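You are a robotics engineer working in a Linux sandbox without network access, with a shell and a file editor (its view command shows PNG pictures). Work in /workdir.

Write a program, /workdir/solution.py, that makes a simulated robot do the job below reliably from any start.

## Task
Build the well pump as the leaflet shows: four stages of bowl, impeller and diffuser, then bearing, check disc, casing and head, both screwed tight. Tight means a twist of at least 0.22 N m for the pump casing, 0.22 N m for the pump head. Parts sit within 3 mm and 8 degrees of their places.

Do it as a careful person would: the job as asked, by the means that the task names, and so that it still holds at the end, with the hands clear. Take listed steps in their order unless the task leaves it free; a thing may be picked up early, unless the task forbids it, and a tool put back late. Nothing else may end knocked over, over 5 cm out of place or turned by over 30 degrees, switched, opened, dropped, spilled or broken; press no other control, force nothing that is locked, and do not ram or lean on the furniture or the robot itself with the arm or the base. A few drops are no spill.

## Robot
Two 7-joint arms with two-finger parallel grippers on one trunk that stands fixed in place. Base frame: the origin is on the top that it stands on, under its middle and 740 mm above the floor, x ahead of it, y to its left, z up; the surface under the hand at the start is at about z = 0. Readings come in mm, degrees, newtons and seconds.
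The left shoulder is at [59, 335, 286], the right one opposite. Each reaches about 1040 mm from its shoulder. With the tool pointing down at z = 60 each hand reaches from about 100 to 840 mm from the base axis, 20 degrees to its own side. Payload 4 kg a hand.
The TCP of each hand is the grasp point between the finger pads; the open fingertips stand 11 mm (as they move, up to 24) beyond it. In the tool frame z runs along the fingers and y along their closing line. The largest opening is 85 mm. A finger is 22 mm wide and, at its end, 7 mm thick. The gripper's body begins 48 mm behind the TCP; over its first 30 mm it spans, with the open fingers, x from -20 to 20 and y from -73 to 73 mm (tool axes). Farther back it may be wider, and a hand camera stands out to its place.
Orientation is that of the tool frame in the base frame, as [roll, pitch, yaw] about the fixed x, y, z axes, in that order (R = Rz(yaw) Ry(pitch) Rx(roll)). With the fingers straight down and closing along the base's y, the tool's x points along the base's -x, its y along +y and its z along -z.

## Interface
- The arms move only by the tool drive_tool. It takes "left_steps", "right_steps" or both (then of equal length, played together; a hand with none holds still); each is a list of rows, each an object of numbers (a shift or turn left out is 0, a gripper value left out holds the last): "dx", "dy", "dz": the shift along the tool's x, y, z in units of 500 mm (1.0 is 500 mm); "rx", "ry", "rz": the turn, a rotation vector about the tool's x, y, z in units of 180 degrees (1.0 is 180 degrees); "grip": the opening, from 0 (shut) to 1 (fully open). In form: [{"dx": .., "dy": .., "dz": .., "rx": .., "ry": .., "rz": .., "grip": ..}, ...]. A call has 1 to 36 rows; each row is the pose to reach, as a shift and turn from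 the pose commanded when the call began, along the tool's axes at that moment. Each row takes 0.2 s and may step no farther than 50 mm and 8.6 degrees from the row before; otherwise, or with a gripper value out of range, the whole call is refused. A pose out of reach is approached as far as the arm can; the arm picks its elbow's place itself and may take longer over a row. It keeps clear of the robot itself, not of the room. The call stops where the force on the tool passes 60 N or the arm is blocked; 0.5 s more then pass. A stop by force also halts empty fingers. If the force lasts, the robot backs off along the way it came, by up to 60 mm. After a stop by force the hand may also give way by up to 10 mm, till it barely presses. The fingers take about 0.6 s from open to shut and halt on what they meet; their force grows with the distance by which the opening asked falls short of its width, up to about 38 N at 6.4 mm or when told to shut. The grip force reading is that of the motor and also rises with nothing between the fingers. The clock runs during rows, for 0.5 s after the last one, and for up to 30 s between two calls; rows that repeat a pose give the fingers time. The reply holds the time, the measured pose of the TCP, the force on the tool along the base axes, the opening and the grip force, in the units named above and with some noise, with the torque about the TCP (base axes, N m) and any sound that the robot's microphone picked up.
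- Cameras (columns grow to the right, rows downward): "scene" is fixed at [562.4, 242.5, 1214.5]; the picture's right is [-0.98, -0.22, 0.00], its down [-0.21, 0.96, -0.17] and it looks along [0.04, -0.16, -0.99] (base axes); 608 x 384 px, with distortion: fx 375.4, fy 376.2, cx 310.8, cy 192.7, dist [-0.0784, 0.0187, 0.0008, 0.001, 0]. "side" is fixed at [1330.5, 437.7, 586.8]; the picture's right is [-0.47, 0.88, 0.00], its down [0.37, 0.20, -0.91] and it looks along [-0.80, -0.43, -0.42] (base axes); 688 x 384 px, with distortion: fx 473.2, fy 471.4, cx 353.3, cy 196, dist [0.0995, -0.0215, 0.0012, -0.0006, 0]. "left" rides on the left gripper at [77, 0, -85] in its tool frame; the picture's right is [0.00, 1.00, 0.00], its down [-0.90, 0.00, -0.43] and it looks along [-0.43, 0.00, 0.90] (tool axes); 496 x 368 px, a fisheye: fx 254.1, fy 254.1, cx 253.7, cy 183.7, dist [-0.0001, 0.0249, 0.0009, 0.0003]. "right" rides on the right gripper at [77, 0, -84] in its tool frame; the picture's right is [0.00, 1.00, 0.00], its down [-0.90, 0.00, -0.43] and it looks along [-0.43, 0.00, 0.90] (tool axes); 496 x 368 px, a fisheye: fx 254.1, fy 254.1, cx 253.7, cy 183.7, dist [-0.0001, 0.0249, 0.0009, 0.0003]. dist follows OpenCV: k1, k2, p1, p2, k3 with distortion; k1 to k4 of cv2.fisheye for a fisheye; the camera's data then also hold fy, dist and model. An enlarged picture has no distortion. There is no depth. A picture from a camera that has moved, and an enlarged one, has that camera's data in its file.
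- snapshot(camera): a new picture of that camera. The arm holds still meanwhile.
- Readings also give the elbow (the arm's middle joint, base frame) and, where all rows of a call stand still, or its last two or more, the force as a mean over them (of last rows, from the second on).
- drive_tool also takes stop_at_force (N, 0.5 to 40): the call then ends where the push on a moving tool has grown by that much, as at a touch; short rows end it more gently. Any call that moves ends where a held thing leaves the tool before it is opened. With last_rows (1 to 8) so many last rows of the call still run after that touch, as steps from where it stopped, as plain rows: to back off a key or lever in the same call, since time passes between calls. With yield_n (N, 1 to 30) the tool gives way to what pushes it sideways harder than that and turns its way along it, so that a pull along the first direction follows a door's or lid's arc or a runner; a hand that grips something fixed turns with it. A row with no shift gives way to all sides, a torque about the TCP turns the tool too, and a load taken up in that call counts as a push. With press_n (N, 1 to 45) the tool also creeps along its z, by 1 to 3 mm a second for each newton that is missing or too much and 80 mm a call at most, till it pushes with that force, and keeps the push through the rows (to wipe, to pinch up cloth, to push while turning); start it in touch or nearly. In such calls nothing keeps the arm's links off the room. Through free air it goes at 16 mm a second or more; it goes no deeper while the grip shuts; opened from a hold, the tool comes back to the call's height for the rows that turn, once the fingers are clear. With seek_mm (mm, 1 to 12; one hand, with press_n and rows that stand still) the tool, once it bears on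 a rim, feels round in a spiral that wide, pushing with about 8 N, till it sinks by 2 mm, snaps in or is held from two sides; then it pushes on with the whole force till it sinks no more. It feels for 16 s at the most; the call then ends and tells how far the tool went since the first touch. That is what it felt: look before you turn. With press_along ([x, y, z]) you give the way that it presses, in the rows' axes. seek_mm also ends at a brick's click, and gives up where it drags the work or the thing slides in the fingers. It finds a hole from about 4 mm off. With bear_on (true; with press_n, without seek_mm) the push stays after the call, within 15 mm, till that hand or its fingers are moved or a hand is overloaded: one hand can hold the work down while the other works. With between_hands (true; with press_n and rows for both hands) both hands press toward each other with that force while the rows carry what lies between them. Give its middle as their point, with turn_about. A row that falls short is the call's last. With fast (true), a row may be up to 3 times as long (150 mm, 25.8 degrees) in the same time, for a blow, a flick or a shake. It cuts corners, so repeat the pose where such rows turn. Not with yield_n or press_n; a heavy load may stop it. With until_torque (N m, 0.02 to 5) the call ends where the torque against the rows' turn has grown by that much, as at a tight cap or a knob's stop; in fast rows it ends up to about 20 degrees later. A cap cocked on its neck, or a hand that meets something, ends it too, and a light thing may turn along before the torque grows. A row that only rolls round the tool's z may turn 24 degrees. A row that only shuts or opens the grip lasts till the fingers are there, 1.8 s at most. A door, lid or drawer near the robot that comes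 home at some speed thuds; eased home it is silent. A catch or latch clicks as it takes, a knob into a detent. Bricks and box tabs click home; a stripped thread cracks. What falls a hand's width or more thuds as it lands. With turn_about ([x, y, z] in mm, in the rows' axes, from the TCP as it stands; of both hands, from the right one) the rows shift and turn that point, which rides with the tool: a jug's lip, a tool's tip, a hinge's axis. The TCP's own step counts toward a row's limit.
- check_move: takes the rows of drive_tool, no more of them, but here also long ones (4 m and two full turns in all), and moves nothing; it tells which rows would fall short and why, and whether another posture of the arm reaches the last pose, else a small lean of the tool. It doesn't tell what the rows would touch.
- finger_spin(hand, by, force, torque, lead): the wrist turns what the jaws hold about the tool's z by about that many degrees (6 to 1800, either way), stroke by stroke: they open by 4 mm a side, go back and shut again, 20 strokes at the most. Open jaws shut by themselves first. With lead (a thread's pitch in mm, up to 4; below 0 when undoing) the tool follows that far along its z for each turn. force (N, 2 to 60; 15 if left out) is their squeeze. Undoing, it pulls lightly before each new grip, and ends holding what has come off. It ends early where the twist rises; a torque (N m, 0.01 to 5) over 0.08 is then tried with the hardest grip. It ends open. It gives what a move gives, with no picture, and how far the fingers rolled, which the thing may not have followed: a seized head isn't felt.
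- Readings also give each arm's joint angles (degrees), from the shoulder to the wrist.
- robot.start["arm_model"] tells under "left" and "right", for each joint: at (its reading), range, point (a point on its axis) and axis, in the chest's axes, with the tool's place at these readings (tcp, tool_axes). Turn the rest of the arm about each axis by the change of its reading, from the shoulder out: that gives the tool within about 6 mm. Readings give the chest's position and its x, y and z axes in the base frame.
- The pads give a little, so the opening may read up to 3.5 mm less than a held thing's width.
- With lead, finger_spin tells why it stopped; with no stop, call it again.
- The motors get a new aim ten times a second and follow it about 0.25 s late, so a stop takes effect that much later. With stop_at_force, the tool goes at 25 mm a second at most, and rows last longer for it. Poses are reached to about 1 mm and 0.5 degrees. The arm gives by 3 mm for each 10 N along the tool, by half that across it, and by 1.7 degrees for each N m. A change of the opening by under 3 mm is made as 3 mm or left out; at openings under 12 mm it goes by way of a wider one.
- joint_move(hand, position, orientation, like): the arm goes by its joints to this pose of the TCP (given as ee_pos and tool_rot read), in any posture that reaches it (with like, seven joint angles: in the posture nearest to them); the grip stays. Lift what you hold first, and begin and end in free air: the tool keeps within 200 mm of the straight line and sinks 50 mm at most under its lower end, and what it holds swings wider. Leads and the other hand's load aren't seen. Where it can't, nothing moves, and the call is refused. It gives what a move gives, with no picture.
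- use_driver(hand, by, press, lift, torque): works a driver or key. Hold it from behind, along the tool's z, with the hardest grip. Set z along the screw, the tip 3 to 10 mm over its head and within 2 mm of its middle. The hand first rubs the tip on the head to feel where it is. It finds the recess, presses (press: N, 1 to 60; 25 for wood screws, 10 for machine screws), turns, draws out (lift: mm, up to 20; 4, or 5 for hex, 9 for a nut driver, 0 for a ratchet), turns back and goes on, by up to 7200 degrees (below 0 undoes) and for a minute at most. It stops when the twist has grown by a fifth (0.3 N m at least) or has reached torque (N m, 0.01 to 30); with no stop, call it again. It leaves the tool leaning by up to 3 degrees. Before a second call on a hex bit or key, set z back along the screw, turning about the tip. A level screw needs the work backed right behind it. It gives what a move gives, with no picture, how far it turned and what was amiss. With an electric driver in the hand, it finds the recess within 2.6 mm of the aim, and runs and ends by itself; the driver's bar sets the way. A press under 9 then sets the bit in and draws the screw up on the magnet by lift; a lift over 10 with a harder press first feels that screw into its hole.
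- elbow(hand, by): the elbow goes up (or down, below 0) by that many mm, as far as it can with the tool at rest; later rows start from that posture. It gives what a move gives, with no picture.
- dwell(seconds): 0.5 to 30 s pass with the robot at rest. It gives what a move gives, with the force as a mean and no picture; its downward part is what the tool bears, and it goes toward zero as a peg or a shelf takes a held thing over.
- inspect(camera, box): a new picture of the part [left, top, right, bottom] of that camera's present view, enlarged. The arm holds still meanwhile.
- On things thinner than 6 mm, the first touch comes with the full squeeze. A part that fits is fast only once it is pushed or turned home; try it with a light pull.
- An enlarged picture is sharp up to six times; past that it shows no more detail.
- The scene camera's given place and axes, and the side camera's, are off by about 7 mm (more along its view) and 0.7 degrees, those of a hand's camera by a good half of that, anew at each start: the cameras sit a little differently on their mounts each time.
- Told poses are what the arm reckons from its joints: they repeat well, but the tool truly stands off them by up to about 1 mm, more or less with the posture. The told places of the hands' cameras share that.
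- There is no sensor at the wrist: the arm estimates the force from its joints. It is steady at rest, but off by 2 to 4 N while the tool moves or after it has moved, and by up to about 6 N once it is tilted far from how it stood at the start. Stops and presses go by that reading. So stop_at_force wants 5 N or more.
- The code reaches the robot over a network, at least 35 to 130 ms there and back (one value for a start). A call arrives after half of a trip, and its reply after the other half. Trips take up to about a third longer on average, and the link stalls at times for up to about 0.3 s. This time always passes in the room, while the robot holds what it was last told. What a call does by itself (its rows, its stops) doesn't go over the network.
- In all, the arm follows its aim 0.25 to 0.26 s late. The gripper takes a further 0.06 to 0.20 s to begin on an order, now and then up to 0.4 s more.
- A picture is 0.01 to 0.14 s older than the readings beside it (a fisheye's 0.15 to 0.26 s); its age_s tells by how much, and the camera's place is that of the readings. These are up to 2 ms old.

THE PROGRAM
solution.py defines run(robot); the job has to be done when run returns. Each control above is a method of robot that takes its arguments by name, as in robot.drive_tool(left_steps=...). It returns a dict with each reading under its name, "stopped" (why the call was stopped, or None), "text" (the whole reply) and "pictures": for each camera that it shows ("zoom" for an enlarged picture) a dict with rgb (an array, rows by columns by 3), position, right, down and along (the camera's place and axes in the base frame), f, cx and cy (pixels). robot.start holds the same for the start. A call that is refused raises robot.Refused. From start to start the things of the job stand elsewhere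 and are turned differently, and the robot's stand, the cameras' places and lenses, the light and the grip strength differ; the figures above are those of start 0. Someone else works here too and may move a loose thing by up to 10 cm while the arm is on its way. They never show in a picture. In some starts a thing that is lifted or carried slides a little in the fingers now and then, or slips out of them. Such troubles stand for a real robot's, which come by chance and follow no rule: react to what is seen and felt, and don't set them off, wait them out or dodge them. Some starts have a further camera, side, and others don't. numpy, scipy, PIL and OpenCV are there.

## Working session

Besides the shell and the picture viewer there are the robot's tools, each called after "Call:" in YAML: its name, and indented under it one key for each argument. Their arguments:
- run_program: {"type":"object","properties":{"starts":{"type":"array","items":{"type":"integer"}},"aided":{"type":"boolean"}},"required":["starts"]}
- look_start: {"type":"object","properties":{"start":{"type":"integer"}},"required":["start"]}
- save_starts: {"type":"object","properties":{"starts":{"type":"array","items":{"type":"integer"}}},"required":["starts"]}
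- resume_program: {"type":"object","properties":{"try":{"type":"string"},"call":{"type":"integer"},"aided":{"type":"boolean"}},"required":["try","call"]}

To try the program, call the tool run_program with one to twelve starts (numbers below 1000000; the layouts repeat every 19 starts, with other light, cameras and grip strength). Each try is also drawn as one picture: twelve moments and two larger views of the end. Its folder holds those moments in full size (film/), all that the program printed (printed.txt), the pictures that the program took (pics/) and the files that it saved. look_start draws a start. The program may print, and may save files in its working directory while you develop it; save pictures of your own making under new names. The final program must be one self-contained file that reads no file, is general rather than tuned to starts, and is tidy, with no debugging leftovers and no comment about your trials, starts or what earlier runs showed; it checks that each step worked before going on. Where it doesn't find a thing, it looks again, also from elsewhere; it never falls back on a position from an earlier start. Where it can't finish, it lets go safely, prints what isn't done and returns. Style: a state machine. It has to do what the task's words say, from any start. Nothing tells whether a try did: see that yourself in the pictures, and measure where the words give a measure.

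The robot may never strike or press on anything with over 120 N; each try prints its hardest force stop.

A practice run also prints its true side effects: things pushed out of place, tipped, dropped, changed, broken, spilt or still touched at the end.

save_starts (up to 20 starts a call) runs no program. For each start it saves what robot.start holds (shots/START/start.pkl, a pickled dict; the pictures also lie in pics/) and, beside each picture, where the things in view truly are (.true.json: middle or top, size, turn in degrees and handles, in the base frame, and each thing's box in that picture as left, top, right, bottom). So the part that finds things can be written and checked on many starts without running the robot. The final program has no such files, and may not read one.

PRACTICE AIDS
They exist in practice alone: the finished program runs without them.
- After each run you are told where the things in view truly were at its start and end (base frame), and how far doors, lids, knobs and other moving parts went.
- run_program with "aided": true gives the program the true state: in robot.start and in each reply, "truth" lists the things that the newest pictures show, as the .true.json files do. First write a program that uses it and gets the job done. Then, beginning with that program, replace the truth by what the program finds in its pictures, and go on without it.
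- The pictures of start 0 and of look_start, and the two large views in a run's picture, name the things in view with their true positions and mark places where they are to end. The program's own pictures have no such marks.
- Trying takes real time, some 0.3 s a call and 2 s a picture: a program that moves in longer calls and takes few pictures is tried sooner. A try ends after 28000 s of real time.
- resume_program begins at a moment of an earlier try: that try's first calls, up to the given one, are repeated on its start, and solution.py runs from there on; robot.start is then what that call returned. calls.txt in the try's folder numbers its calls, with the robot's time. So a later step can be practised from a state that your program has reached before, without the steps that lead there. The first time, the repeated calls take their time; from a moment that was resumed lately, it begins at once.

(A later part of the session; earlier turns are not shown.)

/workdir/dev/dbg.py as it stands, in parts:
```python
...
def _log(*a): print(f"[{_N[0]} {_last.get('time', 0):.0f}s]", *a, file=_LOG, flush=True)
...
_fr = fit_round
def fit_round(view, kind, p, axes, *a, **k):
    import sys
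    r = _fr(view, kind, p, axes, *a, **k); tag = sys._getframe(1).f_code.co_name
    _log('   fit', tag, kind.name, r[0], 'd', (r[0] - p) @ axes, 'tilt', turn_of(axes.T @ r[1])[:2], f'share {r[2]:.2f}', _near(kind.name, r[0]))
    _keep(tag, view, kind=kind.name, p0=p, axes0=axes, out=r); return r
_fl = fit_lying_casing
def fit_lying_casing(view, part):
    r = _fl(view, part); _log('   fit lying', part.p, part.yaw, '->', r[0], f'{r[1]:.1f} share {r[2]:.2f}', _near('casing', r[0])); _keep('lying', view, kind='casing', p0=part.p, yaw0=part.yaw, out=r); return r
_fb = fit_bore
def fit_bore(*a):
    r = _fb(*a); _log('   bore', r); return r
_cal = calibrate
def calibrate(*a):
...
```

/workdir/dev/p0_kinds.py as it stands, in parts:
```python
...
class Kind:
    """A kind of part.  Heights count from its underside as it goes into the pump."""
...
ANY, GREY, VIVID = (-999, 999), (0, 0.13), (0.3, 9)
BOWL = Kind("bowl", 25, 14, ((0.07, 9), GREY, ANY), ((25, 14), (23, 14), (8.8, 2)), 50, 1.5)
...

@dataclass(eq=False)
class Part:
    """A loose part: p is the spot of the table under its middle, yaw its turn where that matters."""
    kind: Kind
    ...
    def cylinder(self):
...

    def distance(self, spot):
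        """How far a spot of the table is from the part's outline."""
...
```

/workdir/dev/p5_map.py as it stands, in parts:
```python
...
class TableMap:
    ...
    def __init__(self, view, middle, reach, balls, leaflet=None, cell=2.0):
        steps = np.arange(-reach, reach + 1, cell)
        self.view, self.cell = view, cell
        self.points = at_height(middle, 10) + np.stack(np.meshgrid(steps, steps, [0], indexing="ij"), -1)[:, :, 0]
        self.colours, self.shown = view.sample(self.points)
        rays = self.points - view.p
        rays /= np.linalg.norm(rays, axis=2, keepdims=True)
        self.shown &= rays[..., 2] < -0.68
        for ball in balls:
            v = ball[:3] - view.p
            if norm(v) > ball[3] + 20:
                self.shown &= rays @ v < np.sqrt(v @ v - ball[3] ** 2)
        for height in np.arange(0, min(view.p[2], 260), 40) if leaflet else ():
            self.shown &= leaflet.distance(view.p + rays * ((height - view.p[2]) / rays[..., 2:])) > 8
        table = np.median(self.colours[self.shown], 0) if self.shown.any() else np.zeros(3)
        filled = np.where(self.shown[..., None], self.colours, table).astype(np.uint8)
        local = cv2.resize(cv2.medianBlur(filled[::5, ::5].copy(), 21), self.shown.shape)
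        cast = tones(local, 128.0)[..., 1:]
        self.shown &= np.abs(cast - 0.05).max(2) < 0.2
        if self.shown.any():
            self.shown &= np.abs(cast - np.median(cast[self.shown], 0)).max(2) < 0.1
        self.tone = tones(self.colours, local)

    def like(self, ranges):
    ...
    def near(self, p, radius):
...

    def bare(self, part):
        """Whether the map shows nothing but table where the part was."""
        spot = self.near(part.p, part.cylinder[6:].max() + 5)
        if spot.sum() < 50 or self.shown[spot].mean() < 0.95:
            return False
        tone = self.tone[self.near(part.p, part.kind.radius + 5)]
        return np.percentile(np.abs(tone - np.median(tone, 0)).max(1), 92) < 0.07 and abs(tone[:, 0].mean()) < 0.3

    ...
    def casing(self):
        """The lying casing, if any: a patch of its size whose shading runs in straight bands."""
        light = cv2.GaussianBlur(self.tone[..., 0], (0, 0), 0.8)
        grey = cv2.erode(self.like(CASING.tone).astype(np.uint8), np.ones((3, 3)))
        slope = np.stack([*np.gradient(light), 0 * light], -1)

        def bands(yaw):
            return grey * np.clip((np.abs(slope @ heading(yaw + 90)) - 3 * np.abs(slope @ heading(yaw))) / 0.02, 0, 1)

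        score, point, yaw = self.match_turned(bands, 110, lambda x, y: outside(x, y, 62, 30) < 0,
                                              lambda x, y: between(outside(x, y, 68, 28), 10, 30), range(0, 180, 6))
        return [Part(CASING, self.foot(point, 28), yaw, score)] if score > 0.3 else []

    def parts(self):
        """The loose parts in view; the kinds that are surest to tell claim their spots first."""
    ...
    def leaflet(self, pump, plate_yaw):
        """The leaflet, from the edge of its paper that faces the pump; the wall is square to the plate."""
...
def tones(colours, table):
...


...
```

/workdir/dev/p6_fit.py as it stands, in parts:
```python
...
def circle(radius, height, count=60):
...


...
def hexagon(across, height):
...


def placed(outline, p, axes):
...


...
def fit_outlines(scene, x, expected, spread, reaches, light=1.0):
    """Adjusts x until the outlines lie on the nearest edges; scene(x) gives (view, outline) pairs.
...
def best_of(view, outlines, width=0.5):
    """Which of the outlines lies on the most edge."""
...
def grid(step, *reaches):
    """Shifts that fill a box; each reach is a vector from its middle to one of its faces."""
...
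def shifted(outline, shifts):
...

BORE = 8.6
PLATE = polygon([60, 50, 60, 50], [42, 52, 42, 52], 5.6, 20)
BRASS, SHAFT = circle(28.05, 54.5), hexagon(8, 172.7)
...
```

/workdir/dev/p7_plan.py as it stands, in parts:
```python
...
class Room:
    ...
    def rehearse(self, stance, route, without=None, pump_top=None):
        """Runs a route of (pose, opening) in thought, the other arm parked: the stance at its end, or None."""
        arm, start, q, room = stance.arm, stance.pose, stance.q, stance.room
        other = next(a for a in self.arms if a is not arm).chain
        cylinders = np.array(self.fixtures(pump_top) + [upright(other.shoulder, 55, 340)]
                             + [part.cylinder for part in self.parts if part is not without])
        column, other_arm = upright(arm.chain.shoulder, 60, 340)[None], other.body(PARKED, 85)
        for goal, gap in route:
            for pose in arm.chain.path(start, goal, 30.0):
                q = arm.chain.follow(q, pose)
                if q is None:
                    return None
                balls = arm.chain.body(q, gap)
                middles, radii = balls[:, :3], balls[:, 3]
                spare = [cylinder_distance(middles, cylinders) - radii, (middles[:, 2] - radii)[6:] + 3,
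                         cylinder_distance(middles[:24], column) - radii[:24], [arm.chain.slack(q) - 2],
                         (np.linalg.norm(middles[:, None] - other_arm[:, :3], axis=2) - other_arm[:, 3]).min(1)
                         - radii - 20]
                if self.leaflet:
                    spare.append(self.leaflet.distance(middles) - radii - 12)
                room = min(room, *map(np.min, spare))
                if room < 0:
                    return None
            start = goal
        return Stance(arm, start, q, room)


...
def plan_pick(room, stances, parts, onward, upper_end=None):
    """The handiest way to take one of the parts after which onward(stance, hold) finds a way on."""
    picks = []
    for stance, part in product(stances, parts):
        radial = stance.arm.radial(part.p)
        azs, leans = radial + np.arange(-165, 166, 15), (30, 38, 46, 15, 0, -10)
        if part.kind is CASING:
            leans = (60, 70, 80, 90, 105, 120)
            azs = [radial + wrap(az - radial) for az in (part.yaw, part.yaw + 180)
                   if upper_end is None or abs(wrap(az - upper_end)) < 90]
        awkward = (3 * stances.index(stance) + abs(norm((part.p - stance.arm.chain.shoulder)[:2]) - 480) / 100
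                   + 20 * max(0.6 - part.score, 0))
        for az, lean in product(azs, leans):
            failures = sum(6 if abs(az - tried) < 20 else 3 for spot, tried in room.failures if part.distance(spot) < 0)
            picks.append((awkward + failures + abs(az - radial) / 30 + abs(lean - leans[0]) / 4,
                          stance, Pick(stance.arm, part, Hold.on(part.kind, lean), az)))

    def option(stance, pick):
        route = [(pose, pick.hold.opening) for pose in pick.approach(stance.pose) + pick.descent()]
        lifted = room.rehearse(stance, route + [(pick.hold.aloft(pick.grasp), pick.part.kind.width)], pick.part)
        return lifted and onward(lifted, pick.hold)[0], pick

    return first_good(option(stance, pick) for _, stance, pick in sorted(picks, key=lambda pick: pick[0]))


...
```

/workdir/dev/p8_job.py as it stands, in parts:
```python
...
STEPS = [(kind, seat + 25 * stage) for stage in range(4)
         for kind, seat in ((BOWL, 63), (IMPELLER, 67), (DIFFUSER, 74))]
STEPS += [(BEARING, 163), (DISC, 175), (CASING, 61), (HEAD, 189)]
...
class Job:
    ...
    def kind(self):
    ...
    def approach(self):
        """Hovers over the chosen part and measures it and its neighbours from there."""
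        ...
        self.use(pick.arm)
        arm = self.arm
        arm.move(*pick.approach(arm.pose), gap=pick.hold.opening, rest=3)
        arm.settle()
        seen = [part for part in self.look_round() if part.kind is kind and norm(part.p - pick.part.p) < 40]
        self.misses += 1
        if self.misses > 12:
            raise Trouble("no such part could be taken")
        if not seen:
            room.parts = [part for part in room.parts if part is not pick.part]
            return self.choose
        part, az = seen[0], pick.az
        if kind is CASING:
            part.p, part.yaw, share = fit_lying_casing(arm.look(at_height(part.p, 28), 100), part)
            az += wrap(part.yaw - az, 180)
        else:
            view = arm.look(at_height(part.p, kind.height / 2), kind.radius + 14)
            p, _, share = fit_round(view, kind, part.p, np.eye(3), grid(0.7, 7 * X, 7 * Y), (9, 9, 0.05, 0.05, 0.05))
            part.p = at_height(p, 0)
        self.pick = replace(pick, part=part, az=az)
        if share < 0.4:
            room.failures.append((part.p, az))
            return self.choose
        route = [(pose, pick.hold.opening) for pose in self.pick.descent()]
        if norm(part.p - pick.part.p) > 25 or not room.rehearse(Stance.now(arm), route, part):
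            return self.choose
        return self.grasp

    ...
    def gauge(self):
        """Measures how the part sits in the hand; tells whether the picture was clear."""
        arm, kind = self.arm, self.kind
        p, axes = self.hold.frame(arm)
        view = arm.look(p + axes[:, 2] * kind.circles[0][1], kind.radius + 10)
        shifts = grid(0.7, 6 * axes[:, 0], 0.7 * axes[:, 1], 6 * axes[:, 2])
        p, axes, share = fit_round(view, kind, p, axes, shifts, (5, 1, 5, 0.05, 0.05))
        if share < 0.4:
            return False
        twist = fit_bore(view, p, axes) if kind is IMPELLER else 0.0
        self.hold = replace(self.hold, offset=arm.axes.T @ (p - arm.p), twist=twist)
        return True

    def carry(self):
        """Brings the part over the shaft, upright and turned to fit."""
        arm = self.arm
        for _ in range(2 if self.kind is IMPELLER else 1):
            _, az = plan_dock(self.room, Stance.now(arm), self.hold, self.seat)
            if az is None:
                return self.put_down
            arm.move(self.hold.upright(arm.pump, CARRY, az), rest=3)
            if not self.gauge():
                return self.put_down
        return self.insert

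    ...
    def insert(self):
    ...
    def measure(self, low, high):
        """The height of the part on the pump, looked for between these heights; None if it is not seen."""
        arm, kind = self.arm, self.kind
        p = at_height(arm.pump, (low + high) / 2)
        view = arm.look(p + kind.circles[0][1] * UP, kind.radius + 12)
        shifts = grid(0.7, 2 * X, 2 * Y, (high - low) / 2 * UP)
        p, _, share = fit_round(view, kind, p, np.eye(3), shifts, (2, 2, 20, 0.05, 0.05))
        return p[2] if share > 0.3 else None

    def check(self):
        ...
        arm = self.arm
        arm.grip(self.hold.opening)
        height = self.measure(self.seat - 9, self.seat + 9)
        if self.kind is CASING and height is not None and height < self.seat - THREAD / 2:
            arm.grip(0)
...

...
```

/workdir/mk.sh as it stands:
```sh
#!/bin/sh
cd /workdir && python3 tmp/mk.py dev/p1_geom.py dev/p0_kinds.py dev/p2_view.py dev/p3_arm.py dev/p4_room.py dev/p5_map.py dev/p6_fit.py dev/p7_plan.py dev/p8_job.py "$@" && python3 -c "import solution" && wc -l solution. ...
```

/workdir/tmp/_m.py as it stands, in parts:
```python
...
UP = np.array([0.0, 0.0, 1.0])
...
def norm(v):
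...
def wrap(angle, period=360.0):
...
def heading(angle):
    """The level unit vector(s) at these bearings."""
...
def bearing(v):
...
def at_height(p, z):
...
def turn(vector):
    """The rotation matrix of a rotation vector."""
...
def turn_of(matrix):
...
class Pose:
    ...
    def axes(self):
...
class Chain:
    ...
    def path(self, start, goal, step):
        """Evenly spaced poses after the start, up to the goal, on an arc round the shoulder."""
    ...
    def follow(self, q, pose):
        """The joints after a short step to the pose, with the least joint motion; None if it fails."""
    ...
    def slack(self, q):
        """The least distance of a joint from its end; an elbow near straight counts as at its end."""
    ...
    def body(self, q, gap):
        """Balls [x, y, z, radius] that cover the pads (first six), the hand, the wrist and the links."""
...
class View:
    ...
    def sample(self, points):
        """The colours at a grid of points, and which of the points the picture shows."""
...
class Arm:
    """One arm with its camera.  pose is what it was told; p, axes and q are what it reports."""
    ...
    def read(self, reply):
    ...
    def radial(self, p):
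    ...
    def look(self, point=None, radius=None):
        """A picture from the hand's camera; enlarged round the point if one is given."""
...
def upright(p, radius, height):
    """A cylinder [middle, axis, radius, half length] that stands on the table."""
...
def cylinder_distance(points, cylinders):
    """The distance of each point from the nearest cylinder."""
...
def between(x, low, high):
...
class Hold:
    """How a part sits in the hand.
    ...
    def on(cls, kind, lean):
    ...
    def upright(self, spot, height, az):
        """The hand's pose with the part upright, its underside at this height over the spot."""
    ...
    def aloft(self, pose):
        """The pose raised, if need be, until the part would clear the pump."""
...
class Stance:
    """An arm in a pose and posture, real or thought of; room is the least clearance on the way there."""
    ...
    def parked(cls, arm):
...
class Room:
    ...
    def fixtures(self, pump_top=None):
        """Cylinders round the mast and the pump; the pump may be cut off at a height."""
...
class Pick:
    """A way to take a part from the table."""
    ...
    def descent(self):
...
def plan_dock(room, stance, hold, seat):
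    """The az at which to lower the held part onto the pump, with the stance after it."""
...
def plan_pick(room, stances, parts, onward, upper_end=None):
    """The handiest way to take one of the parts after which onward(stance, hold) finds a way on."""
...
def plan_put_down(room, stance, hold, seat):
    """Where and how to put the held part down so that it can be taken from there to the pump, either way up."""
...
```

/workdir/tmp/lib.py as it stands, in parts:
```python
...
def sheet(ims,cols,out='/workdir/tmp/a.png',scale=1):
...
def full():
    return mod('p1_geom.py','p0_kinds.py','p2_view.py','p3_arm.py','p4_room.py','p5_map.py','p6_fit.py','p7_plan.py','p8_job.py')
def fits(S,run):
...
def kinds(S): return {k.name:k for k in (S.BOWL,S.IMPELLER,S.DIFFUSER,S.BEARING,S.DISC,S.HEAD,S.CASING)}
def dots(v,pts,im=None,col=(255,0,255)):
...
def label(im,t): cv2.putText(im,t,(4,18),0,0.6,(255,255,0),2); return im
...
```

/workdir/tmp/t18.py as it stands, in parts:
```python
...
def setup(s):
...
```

```bash
cd /workdir && python3 - <<'EOF'
def sub(f,*pairs):
    s=open(f).read()
    for a,b in zip(pairs[::2],pairs[1::2]):
        assert s.count(a)==1,(f,a,s.count(a)); s=s.replace(a,b)
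    open(f,'w').write(s)
open('tmp/ed.py','w').write('''def sub(f,*pairs):
    f='/workdir/dev/'+f; s=open(f).read()
    for a,b in zip(pairs[::2],pairs[1::2]):
        assert s.count(a)==1,(f,a,s.count(a)); s=s.replace(a,b)
    open(f,'w').write(s)
def cut(f,a,b,new):
    f='/workdir/dev/'+f; s=open(f).read(); i=s.index(a); j=s.index(b,i) if b else len(s); open(f,'w').write(s[:i]+new+s[j:])
''')
import sys; sys.path.insert(0,'tmp')
from ed import *
cut('p0_kinds.py','BOWL = ','\n\n@dataclass(eq','''BOWL = Kind("bowl", 25, 14, ((0.07, 9), GREY, ANY), ((24.87, 14), (22.72, 14), (21.8, 14), (8.6, 2)), 50, 1.5)
IMPELLER = Kind("impeller", 20.5, 25, (ANY, VIVID, (-160, -90)), ((20.3, 7.5), (13.72, 7.5), (8, 25)), 16, 9)
DIFFUSER = Kind("diffuser", 25, 14, ((-1.1, -0.25), GREY, ANY), ((24.87, 14), (20.93, 14), (8.5, 14)), 50, 3.5)
BEARING = Kind("bearing", 25, 17, (ANY, VIVID, (22, 50)), ((24.83, 17), (16.9, 17), (15.8, 17), (5.1, 12)), 50, 1.5)
DISC = Kind("check disc", 15, 26, (ANY, VIVID, (-20, 18)), ((15.05, 5), (6, 26)), 12, 8)
HEAD = Kind("head", 28, 40, (ANY, (0.14, 9), (50, 150)), ((27, 22), (13.22, 40)), 56, 11)
CASING = Kind("casing", 28, 136, (ANY, (0, 0.22), ANY), ((26.9, 136), (25.1, 136)), 56, 0)
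''')
cut('p6_fit.py','def fit_round','def fit_lying_casing','''def fit_round(view, kind, p, axes, shifts, spread, gap=np.inf):
    """A part near the given frame, tried at the shifts: its place, its axes and the share of its edges that fit.

    spread tells how far it may be off along its three axes and tilted about the first two.  Fingers
    that stand a gap apart along the second axis hide the rest.  The impeller's axes turn with its bore.
    """
    outline = np.vstack([circle(*edge) for edge in kind.circles])
    if kind is CASING:
        outline = np.vstack([outline, flanks((view.p - p) @ axes)])
    outline = outline[np.abs(outline[:, 0, 1]) < gap / 2]
    x = np.append(shifts[best_of(view, shifted(placed(outline, p, axes), shifts))] @ axes, [0, 0, 0])

    def frame(x):
        return p + axes @ x[:3], axes @ turn([x[3], x[4], 0])

    def edges(x):
        bore = [placed(BORE, np.zeros(3), turn(x[5] * UP))] if kind is IMPELLER else []
        return placed(np.vstack([outline] + bore), *frame(x))

    if kind is IMPELLER:
        tries = np.array([x + (a, b, 0, 0, 0, t) for a, b, t in product((-0.5, 0, 0.5), (-0.5, 0, 0.5), range(-30, 30, 3))])
        x = tries[best_of(view, np.array([edges(x) for x in tries]), 0.3)]
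    x, share = fit_outlines(lambda x: [(view, edges(x))], x, np.zeros(6), np.append(spread, 100), (1.0, 0.7, 0.5))
    return frame(x)[0], frame(x)[1] @ turn(x[5] * UP), share


def flanks(eye):
    """The two sides of the upright casing as they show from this point."""
    normals = heading(bearing(eye) + np.array([1, -1]) * np.degrees(np.arccos(27.6 / max(norm(eye[:2]), 28))))
    return np.array([(27.6 * normal + z * UP, normal) for normal in normals for z in np.linspace(88, 128, 30)])


''')
sub('p6_fit.py','BORE = 8.6\n','BORE = hexagon(8.15, IMPELLER.height)\n')
sub('p5_map.py','''        local = cv2.resize(cv2.medianBlur(filled[::5, ::5].copy(), 21), self.shown.shape)
''','''        local, close = (cv2.resize(cv2.medianBlur(filled[::5, ::5].copy(), size), self.shown.shape) for size in (21, 11))
''','''        self.tone = tones(self.colours, local)
''','''        self.tone = np.dstack([tones(self.colours, close)[..., 0], tones(self.colours, local)[..., 1:]])
''','''        light = cv2.GaussianBlur(self.tone[..., 0], (0, 0), 0.8)''','''        light = cv2.GaussianBlur(tones(self.colours, 128.0)[..., 0], (0, 0), 0.8)''',
'''        spot = self.near(part.p, part.cylinder[6:].max() + 5)
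        if spot.sum() < 50 or self.shown[spot].mean() < 0.95:
            return False
        tone = self.tone[self.near(part.p, part.kind.radius + 5)]
''','''        radius = part.kind.radius + 10
        tone = self.tone[self.near(part.p, radius) & self.shown]
        if len(tone) < 2.9 * (radius / self.cell) ** 2:
            return False
''')
cut('p8_job.py','''        shifts = grid(0.7, 6 * axes[:, 0]''','''    def carry''','''        shifts = grid(0.7, 6 * axes[:, 0], 0.7 * axes[:, 1], 6 * axes[:, 2])
        p, found, share = fit_round(view, kind, p, axes, shifts, (3, 1, 3, 0.05, 0.05), kind.width)
        if share < 0.4:
            return False
        self.hold = replace(self.hold, offset=arm.axes.T @ (p - arm.p), twist=turn_of(axes.T @ found)[2])
        return True

''')
sub('p8_job.py','''        if not seen:
            room.parts = [part for part in room.parts if part is not pick.part]
            return self.choose
        part, az = seen[0], pick.az
''','''        if not seen and pick.part not in room.parts:
            return self.choose
        part, az, aim = (seen or [pick.part])[0], pick.az, pick.part.p
''','''            view = arm.look(at_height(part.p, kind.height / 2), kind.radius + 14)
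            p, _, share = fit_round(view, kind, part.p, np.eye(3), grid(0.7, 7 * X, 7 * Y), (9, 9, 0.05, 0.05, 0.05))
''','''            reach = 8 if seen else 20
            view = arm.look(at_height(part.p, kind.height / 2), kind.radius + reach + 6)
            p, _, share = fit_round(view, kind, part.p, np.eye(3), grid(0.7, reach * X, reach * Y),
                                    (20, 20, 0.05, 0.05, 0.05))
''','''        if share < 0.4:
            room.failures.append((part.p, az))
            return self.choose
''','''        if share < 0.5:
            room.failures.append((part.p, az))
            if not seen:
                room.parts.remove(part)
            return self.choose
''','norm(part.p - pick.part.p) > 25 or','norm(part.p - aim) > 25 or',
'''        p, _, share = fit_round(view, kind, p, np.eye(3), shifts, (2, 2, 20, 0.05, 0.05))
''','''        p, _, share = fit_round(view, kind, p, turn(arm.pose.az * UP), shifts, (2, 2, 20, 0.05, 0.05), arm.gap)
''','((BOWL, 63), (IMPELLER, 67), (DIFFUSER, 74))','((BOWL, 63), (IMPELLER, 66), (DIFFUSER, 74))')
sub('p7_plan.py','''                q = arm.chain.follow(q, pose)
                if q is None:
''','''                before, q = q, arm.chain.follow(q, pose)
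                if q is None:
''','''[arm.chain.slack(q) - 2],
''','''[arm.chain.slack(q) - 2],
                         10 - np.abs(q - before) / 6,
''','''                   + 20 * max(0.6 - part.score, 0))''','''                   + 20 * max(0.6 - part.score, 0)
                   + (12 if room.leaflet and room.leaflet.distance(stance.arm.chain.shoulder) < 250 else 0))''')
sub('dbg.py','''_fb = fit_bore
def fit_bore(*a):
    r = _fb(*a); _log('   bore', r); return r
''','''_send = Arm.send
def _s2(self, origin, axes, poses, *a, **k):
    q0 = self.q; r = _send(self, origin, axes, poses, *a, **k)
    if len(poses) > 4 and not r:
        with open('moves.pkl', 'ab') as f: _pk.dump((self.side, q0, [(p.p, p.az, p.lean) for p in poses], self.q, _N[0]), f)
    return r
Arm.send = _s2
''',"'tilt', turn_of(axes.T @ r[1])[:2]","'t', turn_of(axes.T @ r[1])","axes0=axes, out=r)","axes0=axes, out=r, args=(a, k) if tag != 'approach' else None)")
EOF
cat > tmp/v7.py <<'EOF'
from lib import *
import time
np.set_printoptions(precision=2)
S=full(); K=kinds(S); F=[d for s in range(4) for d in fits(S,f'019_start{s}') if d['tag'] in('measure','approach','gauge')]; R={}; X,Y=S.X,S.Y; t0=time.time()
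for d in F:
    v=view(S,d); k=K[d['kind']]; p,ax=d['p0'],d['axes0']
    if d['tag']=='approach': o=S.fit_round(v,k,p,ax,S.grid(.7,8*X,8*Y),(20,20,.05,.05,.05)); e=o[0]-d['out'][0]
    elif d['tag']=='gauge': 
        o=S.fit_round(v,k,p,ax,S.grid(.7,6*ax[:,0],.7*ax[:,1],6*ax[:,2]),(3,1,3,.05,float(sys.argv[1])),k.width); e=(o[0]-p)@ax
        t=[t for t in d['truth'] if k.name in t['name'] and t['centre'][2]>200]
        if t: e[2]=o[0][2]+k.height/2-t[0]['centre'][2]
        if t and k is S.IMPELLER: R.setdefault(('twist',''),[]).append([S.wrap(S.bearing(o[1][:,0])-t[0]['yaw'],60),0,0,0,0])
    else:
        az=S.bearing(d['arm'][1][:,1])+90; o=S.fit_round(v,k,p,S.turn(az*S.UP),S.grid(.7,2*X,2*Y,9*S.UP),(2,2,20,.05,.05),d['arm'][2]); e=o[0]-p
    R.setdefault((d['tag'],k.name),[]).append([*e,S.turn_of(ax.T@o[1])[1],o[2]])
for k,r in sorted(R.items()): r=np.array(r); print(k,len(r),'min',r.min(0),'max',r.max(0))
print((time.time()-t0)/len(F))
EOF
cd tmp; python3 v7.py 3
```

```text
('approach', 'bearing') 2 min [-0.01 -0.1   0.   -0.    0.99] max [0.16 0.03 0.01 0.   0.99]
('approach', 'bowl') 13 min [-0.25 -0.23 -0.01 -0.    0.93] max [0.28 0.31 0.02 0.   1.  ]
('approach', 'check disc') 2 min [-0.02  0.   -0.01 -0.01  0.93] max [-0.    0.02 -0.01  0.01  0.98]
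('approach', 'diffuser') 12 min [-0.12 -0.06 -0.   -0.    0.78] max [0.17 0.16 0.03 0.   0.97]
('approach', 'head') 2 min [-0.05 -0.19  0.01 -0.    0.88] max [-0.02 -0.15  0.01  0.01  0.9 ]
('approach', 'impeller') 13 min [-0.1  -0.19  0.01 -0.01  0.92] max [0.16 0.13 0.02 0.01 1.  ]
('gauge', 'bearing') 2 min [ 0.59 -0.35 -0.3  -0.01  0.94] max [ 1.15  0.67 -0.05  0.29  0.95]
('gauge', 'bowl') 13 min [-1.05 -1.19 -0.44 -1.35  0.74] max [1.55 0.98 0.89 1.7  0.93]
('gauge', 'casing') 5 min [-0.65 -1.09 -0.87 -0.86  0.71] max [ 1.13 -0.11  0.46  0.16  0.74]
('gauge', 'check disc') 2 min [-0.1  -0.82 -6.21  0.15  0.81] max [ 0.31  0.84 -0.36  0.54  0.83]
('gauge', 'diffuser') 12 min [-0.9  -1.3  -1.22  1.01  0.75] max [ 0.78  0.97 -0.03  2.6   0.89]
('gauge', 'head') 2 min [ 0.9  -0.44  0.68 -1.28  0.96] max [ 1.91  0.88  1.67 -1.17  0.96]
('gauge', 'impeller') 26 min [-1.49 -1.1  -1.4  -0.15  0.69] max [1.   1.73 0.54 0.73 0.85]
('measure', 'bearing') 2 min [-0.09 -0.39 -0.6  -0.    0.99] max [ 0.23  0.48 -0.59  0.    0.99]
('measure', 'bowl') 13 min [-0.62 -0.39 -0.85 -0.    0.66] max [0.7  0.4  0.37 0.   0.97]
('measure', 'casing') 5 min [-1.15 -0.69 -6.76 -0.02  0.69] max [-0.19  0.77  0.16  0.02  0.82]
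('measure', 'check disc') 2 min [ -1.06  -0.16 -11.99   0.     0.54] max [-0.58  1.18 -3.88  0.    0.8 ]
('measure', 'diffuser') 12 min [-0.32 -0.95 -0.77 -0.    0.82] max [0.84 0.47 0.39 0.   0.92]
('measure', 'head') 4 min [-0.88 -0.36 -1.58 -0.01  0.72] max [0.71 0.57 0.17 0.   0.86]
('measure', 'impeller') 12 min [-0.28 -0.44 -2.2  -0.    0.72] max [ 1.04  0.35 -0.72  0.01  0.86]
('twist', '') 26 min [-14.95   0.     0.     0.     0.  ] max [13.93  0.    0.    0.    0.  ]
0.10268878325437888
```

```bash
cd /workdir/tmp && cat > v8.py <<'EOF'
from lib import *
S=full(); k=S.IMPELLER; F=[d for s in range(4) for d in fits(S,f'019_start{s}') if d['tag']=='gauge' and d['kind']=='impeller']; ims=[]; es=[]
for d in F:
    v=view(S,d); p,ax=d['p0'],d['axes0']
    o=S.fit_round(v,k,p,ax,S.grid(.7,6*ax[:,0],.7*ax[:,1],6*ax[:,2]),(3,1,3,.05,.05),k.width)
    t=[t for t in d['truth'] if k.name in t['name'] and t['centre'][2]>200]; e=S.wrap(S.bearing(o[1][:,0])-t[0]['yaw'],60); es.append(round(e))
    if abs(e)>3: ims.append(label(dots(v,S.placed(S.BORE,*o[:2])[:,0])[120:376,120:376].copy(),f'{e:.0f}'))
print(es); sheet(ims[:8],8) if ims else 0
EOF
python3 v8.py
```

```text
[9, -8, -7, 15, 14, 12, -13, 11, -8, -9, -15, 9, 8, -14, 8, 11, 14, 10, -8, -8, -6, 7, 5, 5, 5, 9]
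```

View /workdir/tmp/a.png

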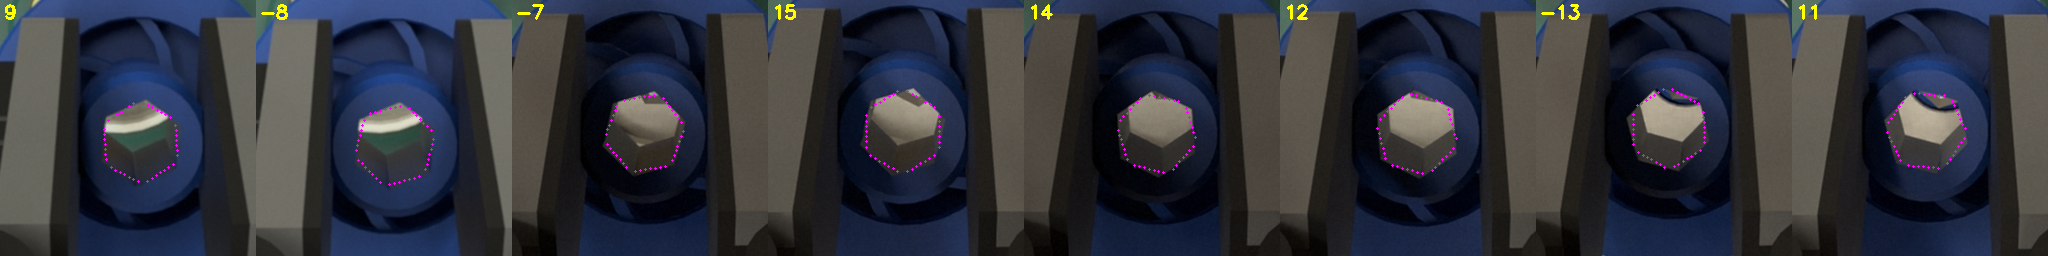

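```bash
cd /workdir/tmp && python3 - <<'EOF'
from ed import *
cut('p6_fit.py','def fit_round','def flanks','''def fit_round(view, kind, p, axes, shifts, spread, gap=np.inf):
    """A part near the given frame, tried at the shifts: its place, its axes and the share of its edges that fit.

    spread tells how far it may be off along its three axes and tilted about the first two.
    Fingers that stand a gap apart along the second axis hide what lies beyond them.
    """
    outline = np.vstack([circle(*edge) for edge in kind.circles])
    if kind is CASING:
        outline = np.vstack([outline, flanks((view.p - p) @ axes)])
    outline = outline[np.abs(outline[:, 0, 1]) < gap / 2]
    first = shifts[best_of(view, shifted(placed(outline, p, axes), shifts))] @ axes

    def frame(x):
        return p + axes @ x[:3], axes @ turn([x[3], x[4], 0])

    x, share = fit_outlines(lambda x: [(view, placed(outline, *frame(x)))], np.append(first, [0, 0]),
                            np.zeros(5), np.array(spread), (1.0, 0.7, 0.5))
    return *frame(x), share


def bore_twist(view, p, axes):
    """How the impeller's hexagonal bore is turned in its frame, from the directions of the edges round it."""
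    x, y = np.meshgrid(*[np.arange(-6, 6, 0.1)] * 2, indexing="ij")
    colours, _ = view.sample(p + np.dstack([x, y, 0 * x + IMPELLER.height]) @ axes.T)
    along_x, along_y = np.gradient(cv2.GaussianBlur(tones(colours, 128.0), (0, 0), 2.0), axis=(0, 1))
    slope = along_x + 1j * along_y
    on_rim = between(np.abs((slope.conj() * (x + 1j * y)[..., None]).real) / (np.abs(slope) + 1e-9), 3.7, 4.9)
    votes = np.minimum(np.abs(slope), 0.05) * on_rim * (np.hypot(x, y) < 5.5)[..., None] * np.exp(6j * np.angle(slope))
    return float(np.degrees(np.angle(votes.sum())) / 6)


''')
sub('p6_fit.py','BORE = hexagon(8.15, IMPELLER.height)\n','')
sub('p8_job.py','''        p, found, share = fit_round(''','''        p, axes, share = fit_round(''','''        self.hold = replace(self.hold, offset=arm.axes.T @ (p - arm.p), twist=turn_of(axes.T @ found)[2])
''','''        twist = bore_twist(view, p, axes) if kind is IMPELLER else 0.0
        self.hold = replace(self.hold, offset=arm.axes.T @ (p - arm.p), twist=twist)
''')
sub('p0_kinds.py','((15.05, 5), (6, 26))','((15.05, 5),)')
EOF
sed -i 's/e=S.wrap(S.bearing(o\[1\]\[:,0\])-t\[0\]\[.yaw.\],60)/e=S.wrap(S.bearing(o[1][:,0])+S.bore_twist(v,*o[:2])-t[0]["yaw"],60)/; /if abs(e)>3/d' v8.py; python3 v8.py; python3 v7.py 0.05 | grep "impeller\|disc"; sed -i 's/((15.05, 5),)/((15.05, 5), (14.5, 5), (6.02, 26), (5.45, 26))/' ../dev/p0_kinds.py;  python3 v7.py 0.05 | grep "disc"
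```

```text
[1, 1, 1, 1, 0, 1, 0, 0, 0, 0, 1, 1, 0, -1, -1, -1, 0, 0, 1, 1, 1, 1, 0, 1, 1, -1]
('approach', 'check disc') 2 min [-0.02 -0.03 -0.02 -0.    1.  ] max [ 0.01  0.02 -0.01  0.    1.  ]
('approach', 'impeller') 13 min [-0.11 -0.2   0.01 -0.01  0.93] max [0.14 0.12 0.02 0.01 0.99]
('gauge', 'check disc') 2 min [ 0.32 -0.89 -0.73  0.    1.  ] max [ 1.05  0.82 -0.29  0.    1.  ]
('gauge', 'impeller') 26 min [-1.42 -1.1  -1.   -0.01  0.78] max [1.22 1.73 0.6  0.03 0.89]
('measure', 'check disc') 2 min [ 0.05 -1.76 -0.8  -0.    0.83] max [ 0.99  0.15 10.48  0.    1.  ]
('measure', 'impeller') 12 min [-0.27 -0.43 -1.95 -0.    0.75] max [ 1.02  0.35 -0.7   0.01  0.9 ]
('approach', 'check disc') 2 min [-0.02 -0.   -0.01 -0.01  0.72] max [ 0.01  0.03 -0.    0.01  0.74]
('gauge', 'check disc') 2 min [ 0.34 -0.83 -0.48  0.    0.69] max [ 1.15  0.63 -0.31  0.01  0.7 ]
('measure', 'check disc') 2 min [ 0.06 -0.2  -0.71 -0.01  0.6 ] max [0.22 0.16 4.47 0.01 0.63]
```

```bash
cd /workdir/tmp && python3 - <<'EOF'
from ed import *
sub('p8_job.py','''        height = self.measure(self.seat - 9, self.seat + 9)
''','''        height = self.measure(self.height - 4, self.height + 4)
''')
EOF
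cat > t21.py <<'EOF'
from t18 import *
arms,room=setup(18); c=[p for p in room.parts if p.kind is S.CASING][0]; room.parts=[p for p in room.parts if p.kind in(S.CASING,S.HEAD)]; room.built=201; print([(p.p,p.yaw) for p in room.parts],room.pump)
def why(st,route,without):
    arm,start,q=st.arm,st.pose,st.q; cyl=np.array(room.fixtures()+[p.cylinder for p in room.parts if p is not without]); col=S.upright(arm.chain.shoulder,60,340)[None]; oth=next(a for a in arms if a is not arm).chain.body(S.PARKED,85)
    for k,g in enumerate(route):
        for pose in arm.chain.path(start,g,30.):
            q0=q; q=arm.chain.follow(q,pose)
            if q is None: return k,'ik'
            b=arm.chain.body(q,78); m,r=b[:,:3],b[:,3]
            for n,v in(('cyl',S.cylinder_distance(m,cyl)-r),('table',(m[:,2]-r)[6:]+3),('col',S.cylinder_distance(m[:24],col)-r[:24]),('slack',np.array([arm.chain.slack(q)-2])),('jump',10-np.abs(q-q0)/6),('other',(np.linalg.norm(m[:,None]-oth[:,:3],axis=2)-oth[:,3]).min(1)-r-20)):
                if v.min()<0: return k,n,int(v.argmin()),pose.p,q
        start=g
    return 'ok'
for a in arms:
  for az in(120,-60,-240):
    for lean in (60,90,120):
        pk=S.Pick(a,c,S.Hold.on(S.CASING,lean),az); st=S.Stance.parked(a); print(a.side,round(a.radial(c.p)),az,lean,*why(st,pk.approach(st.pose)+pk.descent(),c))
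EOF
python3 t21.py; python3 t18.py 0 5 16 17 | cut -c1-330
```

```text
[(array([ 223., -349.,    0.]), 120.0), (array([ 442., -460.,    0.]), -72.0)] [345. -65.   0.]
left -76 120 60 1 slack 0 [434.1 -72.4 321.3] [  45.4   50.5  -39.2   36.4   44.3  115.9 -137.8]
left -76 120 90 1 slack 0 [434.1 -72.4 319.8] [  45.3   50.5  -39.2   36.8   44.2  115.6 -138. ]
left -76 120 120 1 slack 0 [434.1 -72.4 318.2] [  45.2   50.5  -39.2   37.1   44.1  115.3 -138.2]
left -76 -60 60 1 other 16 [ 284.6 -231.4  305.8] [ 52.7  30.9 -32.6  73.8  28.3  62.7 -35.6]
left -76 -60 90 1 other 16 [ 284.6 -231.4  303.6] [ 52.7  30.9 -32.5  74.1  28.4  62.3 -35.7]
left -76 -60 120 1 other 16 [ 284.6 -231.4  301.4] [ 52.7  31.  -32.4  74.4  28.4  62.  -35.9]
left -76 -240 60 1 slack 0 [ 413.8 -142.7  316.4] [ 44.8  54.2   4.4  22.5 -22.9 115.  119.2]
left -76 -240 90 1 ik
left -76 -240 120 1 ik
right -7 120 60 3 slack 0 [ 232.3 -362.8  159.9] [ 67.1 -16.6  51.8 148.   31.1  44.7  80.9]
right -7 120 90 3 slack 0 [ 229.  -357.6  143.3] [ 83.7 -25.6  80.1 145.1  29.5  45.8  92.9]
right -7 120 120 o k
right -7 -60 60 o k
right -7 -60 90 3 slack 0 [ 208.2 -319.5  189.8] [-42.  -27.8 -46.4 143.9  -8.6  49.1 -56.9]
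right -7 -60 120 3 slack 0 [ 207.8 -319.1  189.8] [-43.9 -34.8 -54.  144.7  -9.2  48.4 -61.4]
right -7 -240 60 3 slack 0 [ 232.3 -362.8  159.9] [-110.5  -49.4  -52.4  145.5  -42.3   66.2 -156.1]
right -7 -240 90 3 slack 0 [ 223. -349.  120.] [-123.   -44.3  -68.6  148.3  -47.6   61.6 -150.8]
right -7 -240 120 4 slack 0 [ 224.2 -351.2   32.3] [-173.   -58.7 -114.3  135.6  -54.8   70.7 -134.4]
0 l0/30/0 l0/30/7 l0/30/0 l-15/30/0 l15/30/7 l0/30/0 l-15/30/0 l-75/30/7 l0/30/0 l0/38/20 l90/30/7 l0/30/0 l-45/30/0 l-45/30/0 (flip:7:80) r-34/80/-60 l-15/30/0 7 s
5 l-30/30/0 l0/30/24 l0/30/0 r0/30/-40 r0/30/47 r0/30/40 r30/30/40 r60/30/47 r75/30/40 l75/30/20 r-105/30/47 r75/15/0 r0/30/20 r0/30/0 (flip:7:80) r6/80/100(5) (relay:None:None) NONE:head[ 176. -329.] 18 s
16 l30/30/20 l0/30/-53 l-15/30/0 l-15/30/0 l0/30/7 l0/30/0 r0/30/0 l-30/30/7 l0/30/0 r0/46/0(7) l-90/38/-53 r0/30/0 l120/30/80 l150/-10/0 (flip:6:60) r-40/60/40(6) l105/38/-40(4) 22 s
17 l0/30/0 l-15/30/7 l0/30/0 l0/30/0 l-60/30/7 l0/30/0 l0/30/0 l-30/46/-53 l0/30/0 r0/38/0 r105/30/-8 l0/46/0 l0/30/0(6) l-60/30/0 (relay:7:105) NONE:casing[ 182. -191.] l-105/30/0 16 s
```

```bash
cd /workdir/tmp && cat > t22.py <<'EOF'
from t18 import *
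import itertools
def why(room,st,route,without=None,top=None):
    arms=room.arms; arm,start,q=st.arm,st.pose,st.q; cyl=np.array(room.fixtures(top)+[p.cylinder for p in room.parts if p is not without]); col=S.upright(arm.chain.shoulder,60,340)[None]; oth=next(a for a in arms if a is not arm).chain.body(S.PARKED,85)
    for k,g in enumerate(route):
        for pose in arm.chain.path(start,g,30.):
            q0=q; q=arm.chain.follow(q,pose)
            if q is None: return k,'ik'
            b=arm.chain.body(q,78); m,r=b[:,:3],b[:,3]
            for n,v in(('cyl',S.cylinder_distance(m,cyl)-r),('table',(m[:,2]-r)[6:]+3),('col',S.cylinder_distance(m[:24],col)-r[:24]),('slack',np.array([arm.chain.slack(q)-2])),('jump',10-np.abs(q-q0)/6),('other',(np.linalg.norm(m[:,None]-oth[:,:3],axis=2)-oth[:,3]).min(1)-r-20)):
                if v.min()<0: return k,n,int(v.argmin()),pose.p,q
        start=g
    return ['ok']
if __name__=='__main__':
  for s,K,built,seat in((18,S.CASING,201,61),(5,S.HEAD,201,189)):
    arms,room=setup(s); room.parts=[p for p in room.parts if p.kind in(K,S.HEAD)]; c=[p for p in room.parts if p.kind is K][0]; room.built=built; print(arms[0].chain.range.T)
    P=[S.Stance.parked(a) for a in arms]
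    st,pk=S.plan_pick(room,P,[c],lambda st,h:(st,0)); print(s,'lift only',st and (st.room,pk.arm.side,pk.az,pk.hold.lean,st.q))
    if st:
        print('dock',S.plan_dock(room,st,pk.hold,seat)[1],'put',S.plan_put_down(room,st,pk.hold,seat)[1])
        for az in st.arm.radial(room.pump)+np.arange(-120,121,40): print('  ',round(az),*why(room,st,[pk.hold.upright(room.pump,S.CARRY,az),pk.hold.upright(room.pump,seat,az)],c,seat-20))
    else:
        pk=S.Pick(arms[1],c,S.Hold.on(K,60),-60); print(*why(room,P[1],pk.approach(P[1].pose)+pk.descent()+[pk.hold.aloft(pk.grasp)],c))
EOF
python3 t22.py
```

```text
[[-175. -126. -175.    2. -175. -117. -175.]
 [ 175.  126.  175.  145.  175.  117.  175.]]
18 lift only (np.float64(4.60248880542818), 'right', 120.00000000000001, 120, array([ 75.7, -37.9,  72.2, 117.9,   7.5,  86.4, 107.5]))
dock None put Part(kind=Kind(name='casing', radius=28, height=136, tone=((-999, 999), (0, 0.22), (-999, 999)), circles=((26.9, 136), (25.1, 136)), width=56, hold=0), p=array([ 465. , -272.8,    0. ]), yaw=-81.98204088250797, score=1.0)
   -77 0 slack 0 [ 301.9 -283.9  293.5] [ 44.7 -48.5  69.8 148.7 -26.3  33.5  94.9]
   -37 0 slack 0 [ 306.8 -275.   293.5] [ 56.4 -51.7  79.1 145.2 -23.4  36.5  99.4]
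   3 0 slack 0 [ 318.6 -252.6  293.5] [ 69.1 -60.   87.2 145.2 -23.6  31.9 105.2]
   43 0 slack 0 [ 333.9 -214.8  293.5] [ 85.4 -74.2  95.9 143.  -23.   28.1 113.2]
   83 0 table 20 [344.5 -69.3 293.5] [ 117.9 -128.5  104.1  137.9  -18.6   13.   141.3]
   123 1 cyl 23 [347.4 -68.6 182.2] [ 140.7 -112.7  114.6   96.2  -14.4   73.6  125.3]
   163 1 table 15 [349.1 -66.3 182.2] [ 169.8 -107.2  112.8   64.3  -15.6  114.3  108.9]
[[-175. -126. -175.    2. -175. -117. -175.]
 [ 175.  126.  175.  145.  175.  117.  175.]]
5 lift only (np.float64(7.436438584803966), 'right', np.float64(150.44414443311192), 38, array([101.6, -54. ,  73.4, 122.4,  14.5,  92.7, 104.8]))
dock 82.89662768084611 put Part(kind=Kind(name='head', radius=28, height=40, tone=((-999, 999), (0.14, 9), (50, 150)), circles=((27, 22), (13.22, 40)), width=56, hold=11), p=array([ 483.6, -145. ,    0. ]), yaw=68.57793347619682, score=1.0)
   -77 0 slack 0 [ 289.9 -250.8  261.6] [ 41.1 -32.9  38.9 144.6 -11.5  35.   54.3]
   -37 0 slack 0 [ 304.4 -224.9  261.6] [ 46.2 -28.9  37.3 144.3 -13.6  30.2  50.9]
   3 0 slack 0 [ 327.7 -163.9  261.6] [ 42.7 -18.9  17.6 143.2 -15.8  19.1  30.9]
   43 ok
   83 ok
   123 ok
   163 ok
```

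```bash
cd /workdir && ./mk.sh dev/dbg.py
```

```text
1374 solution.py
```

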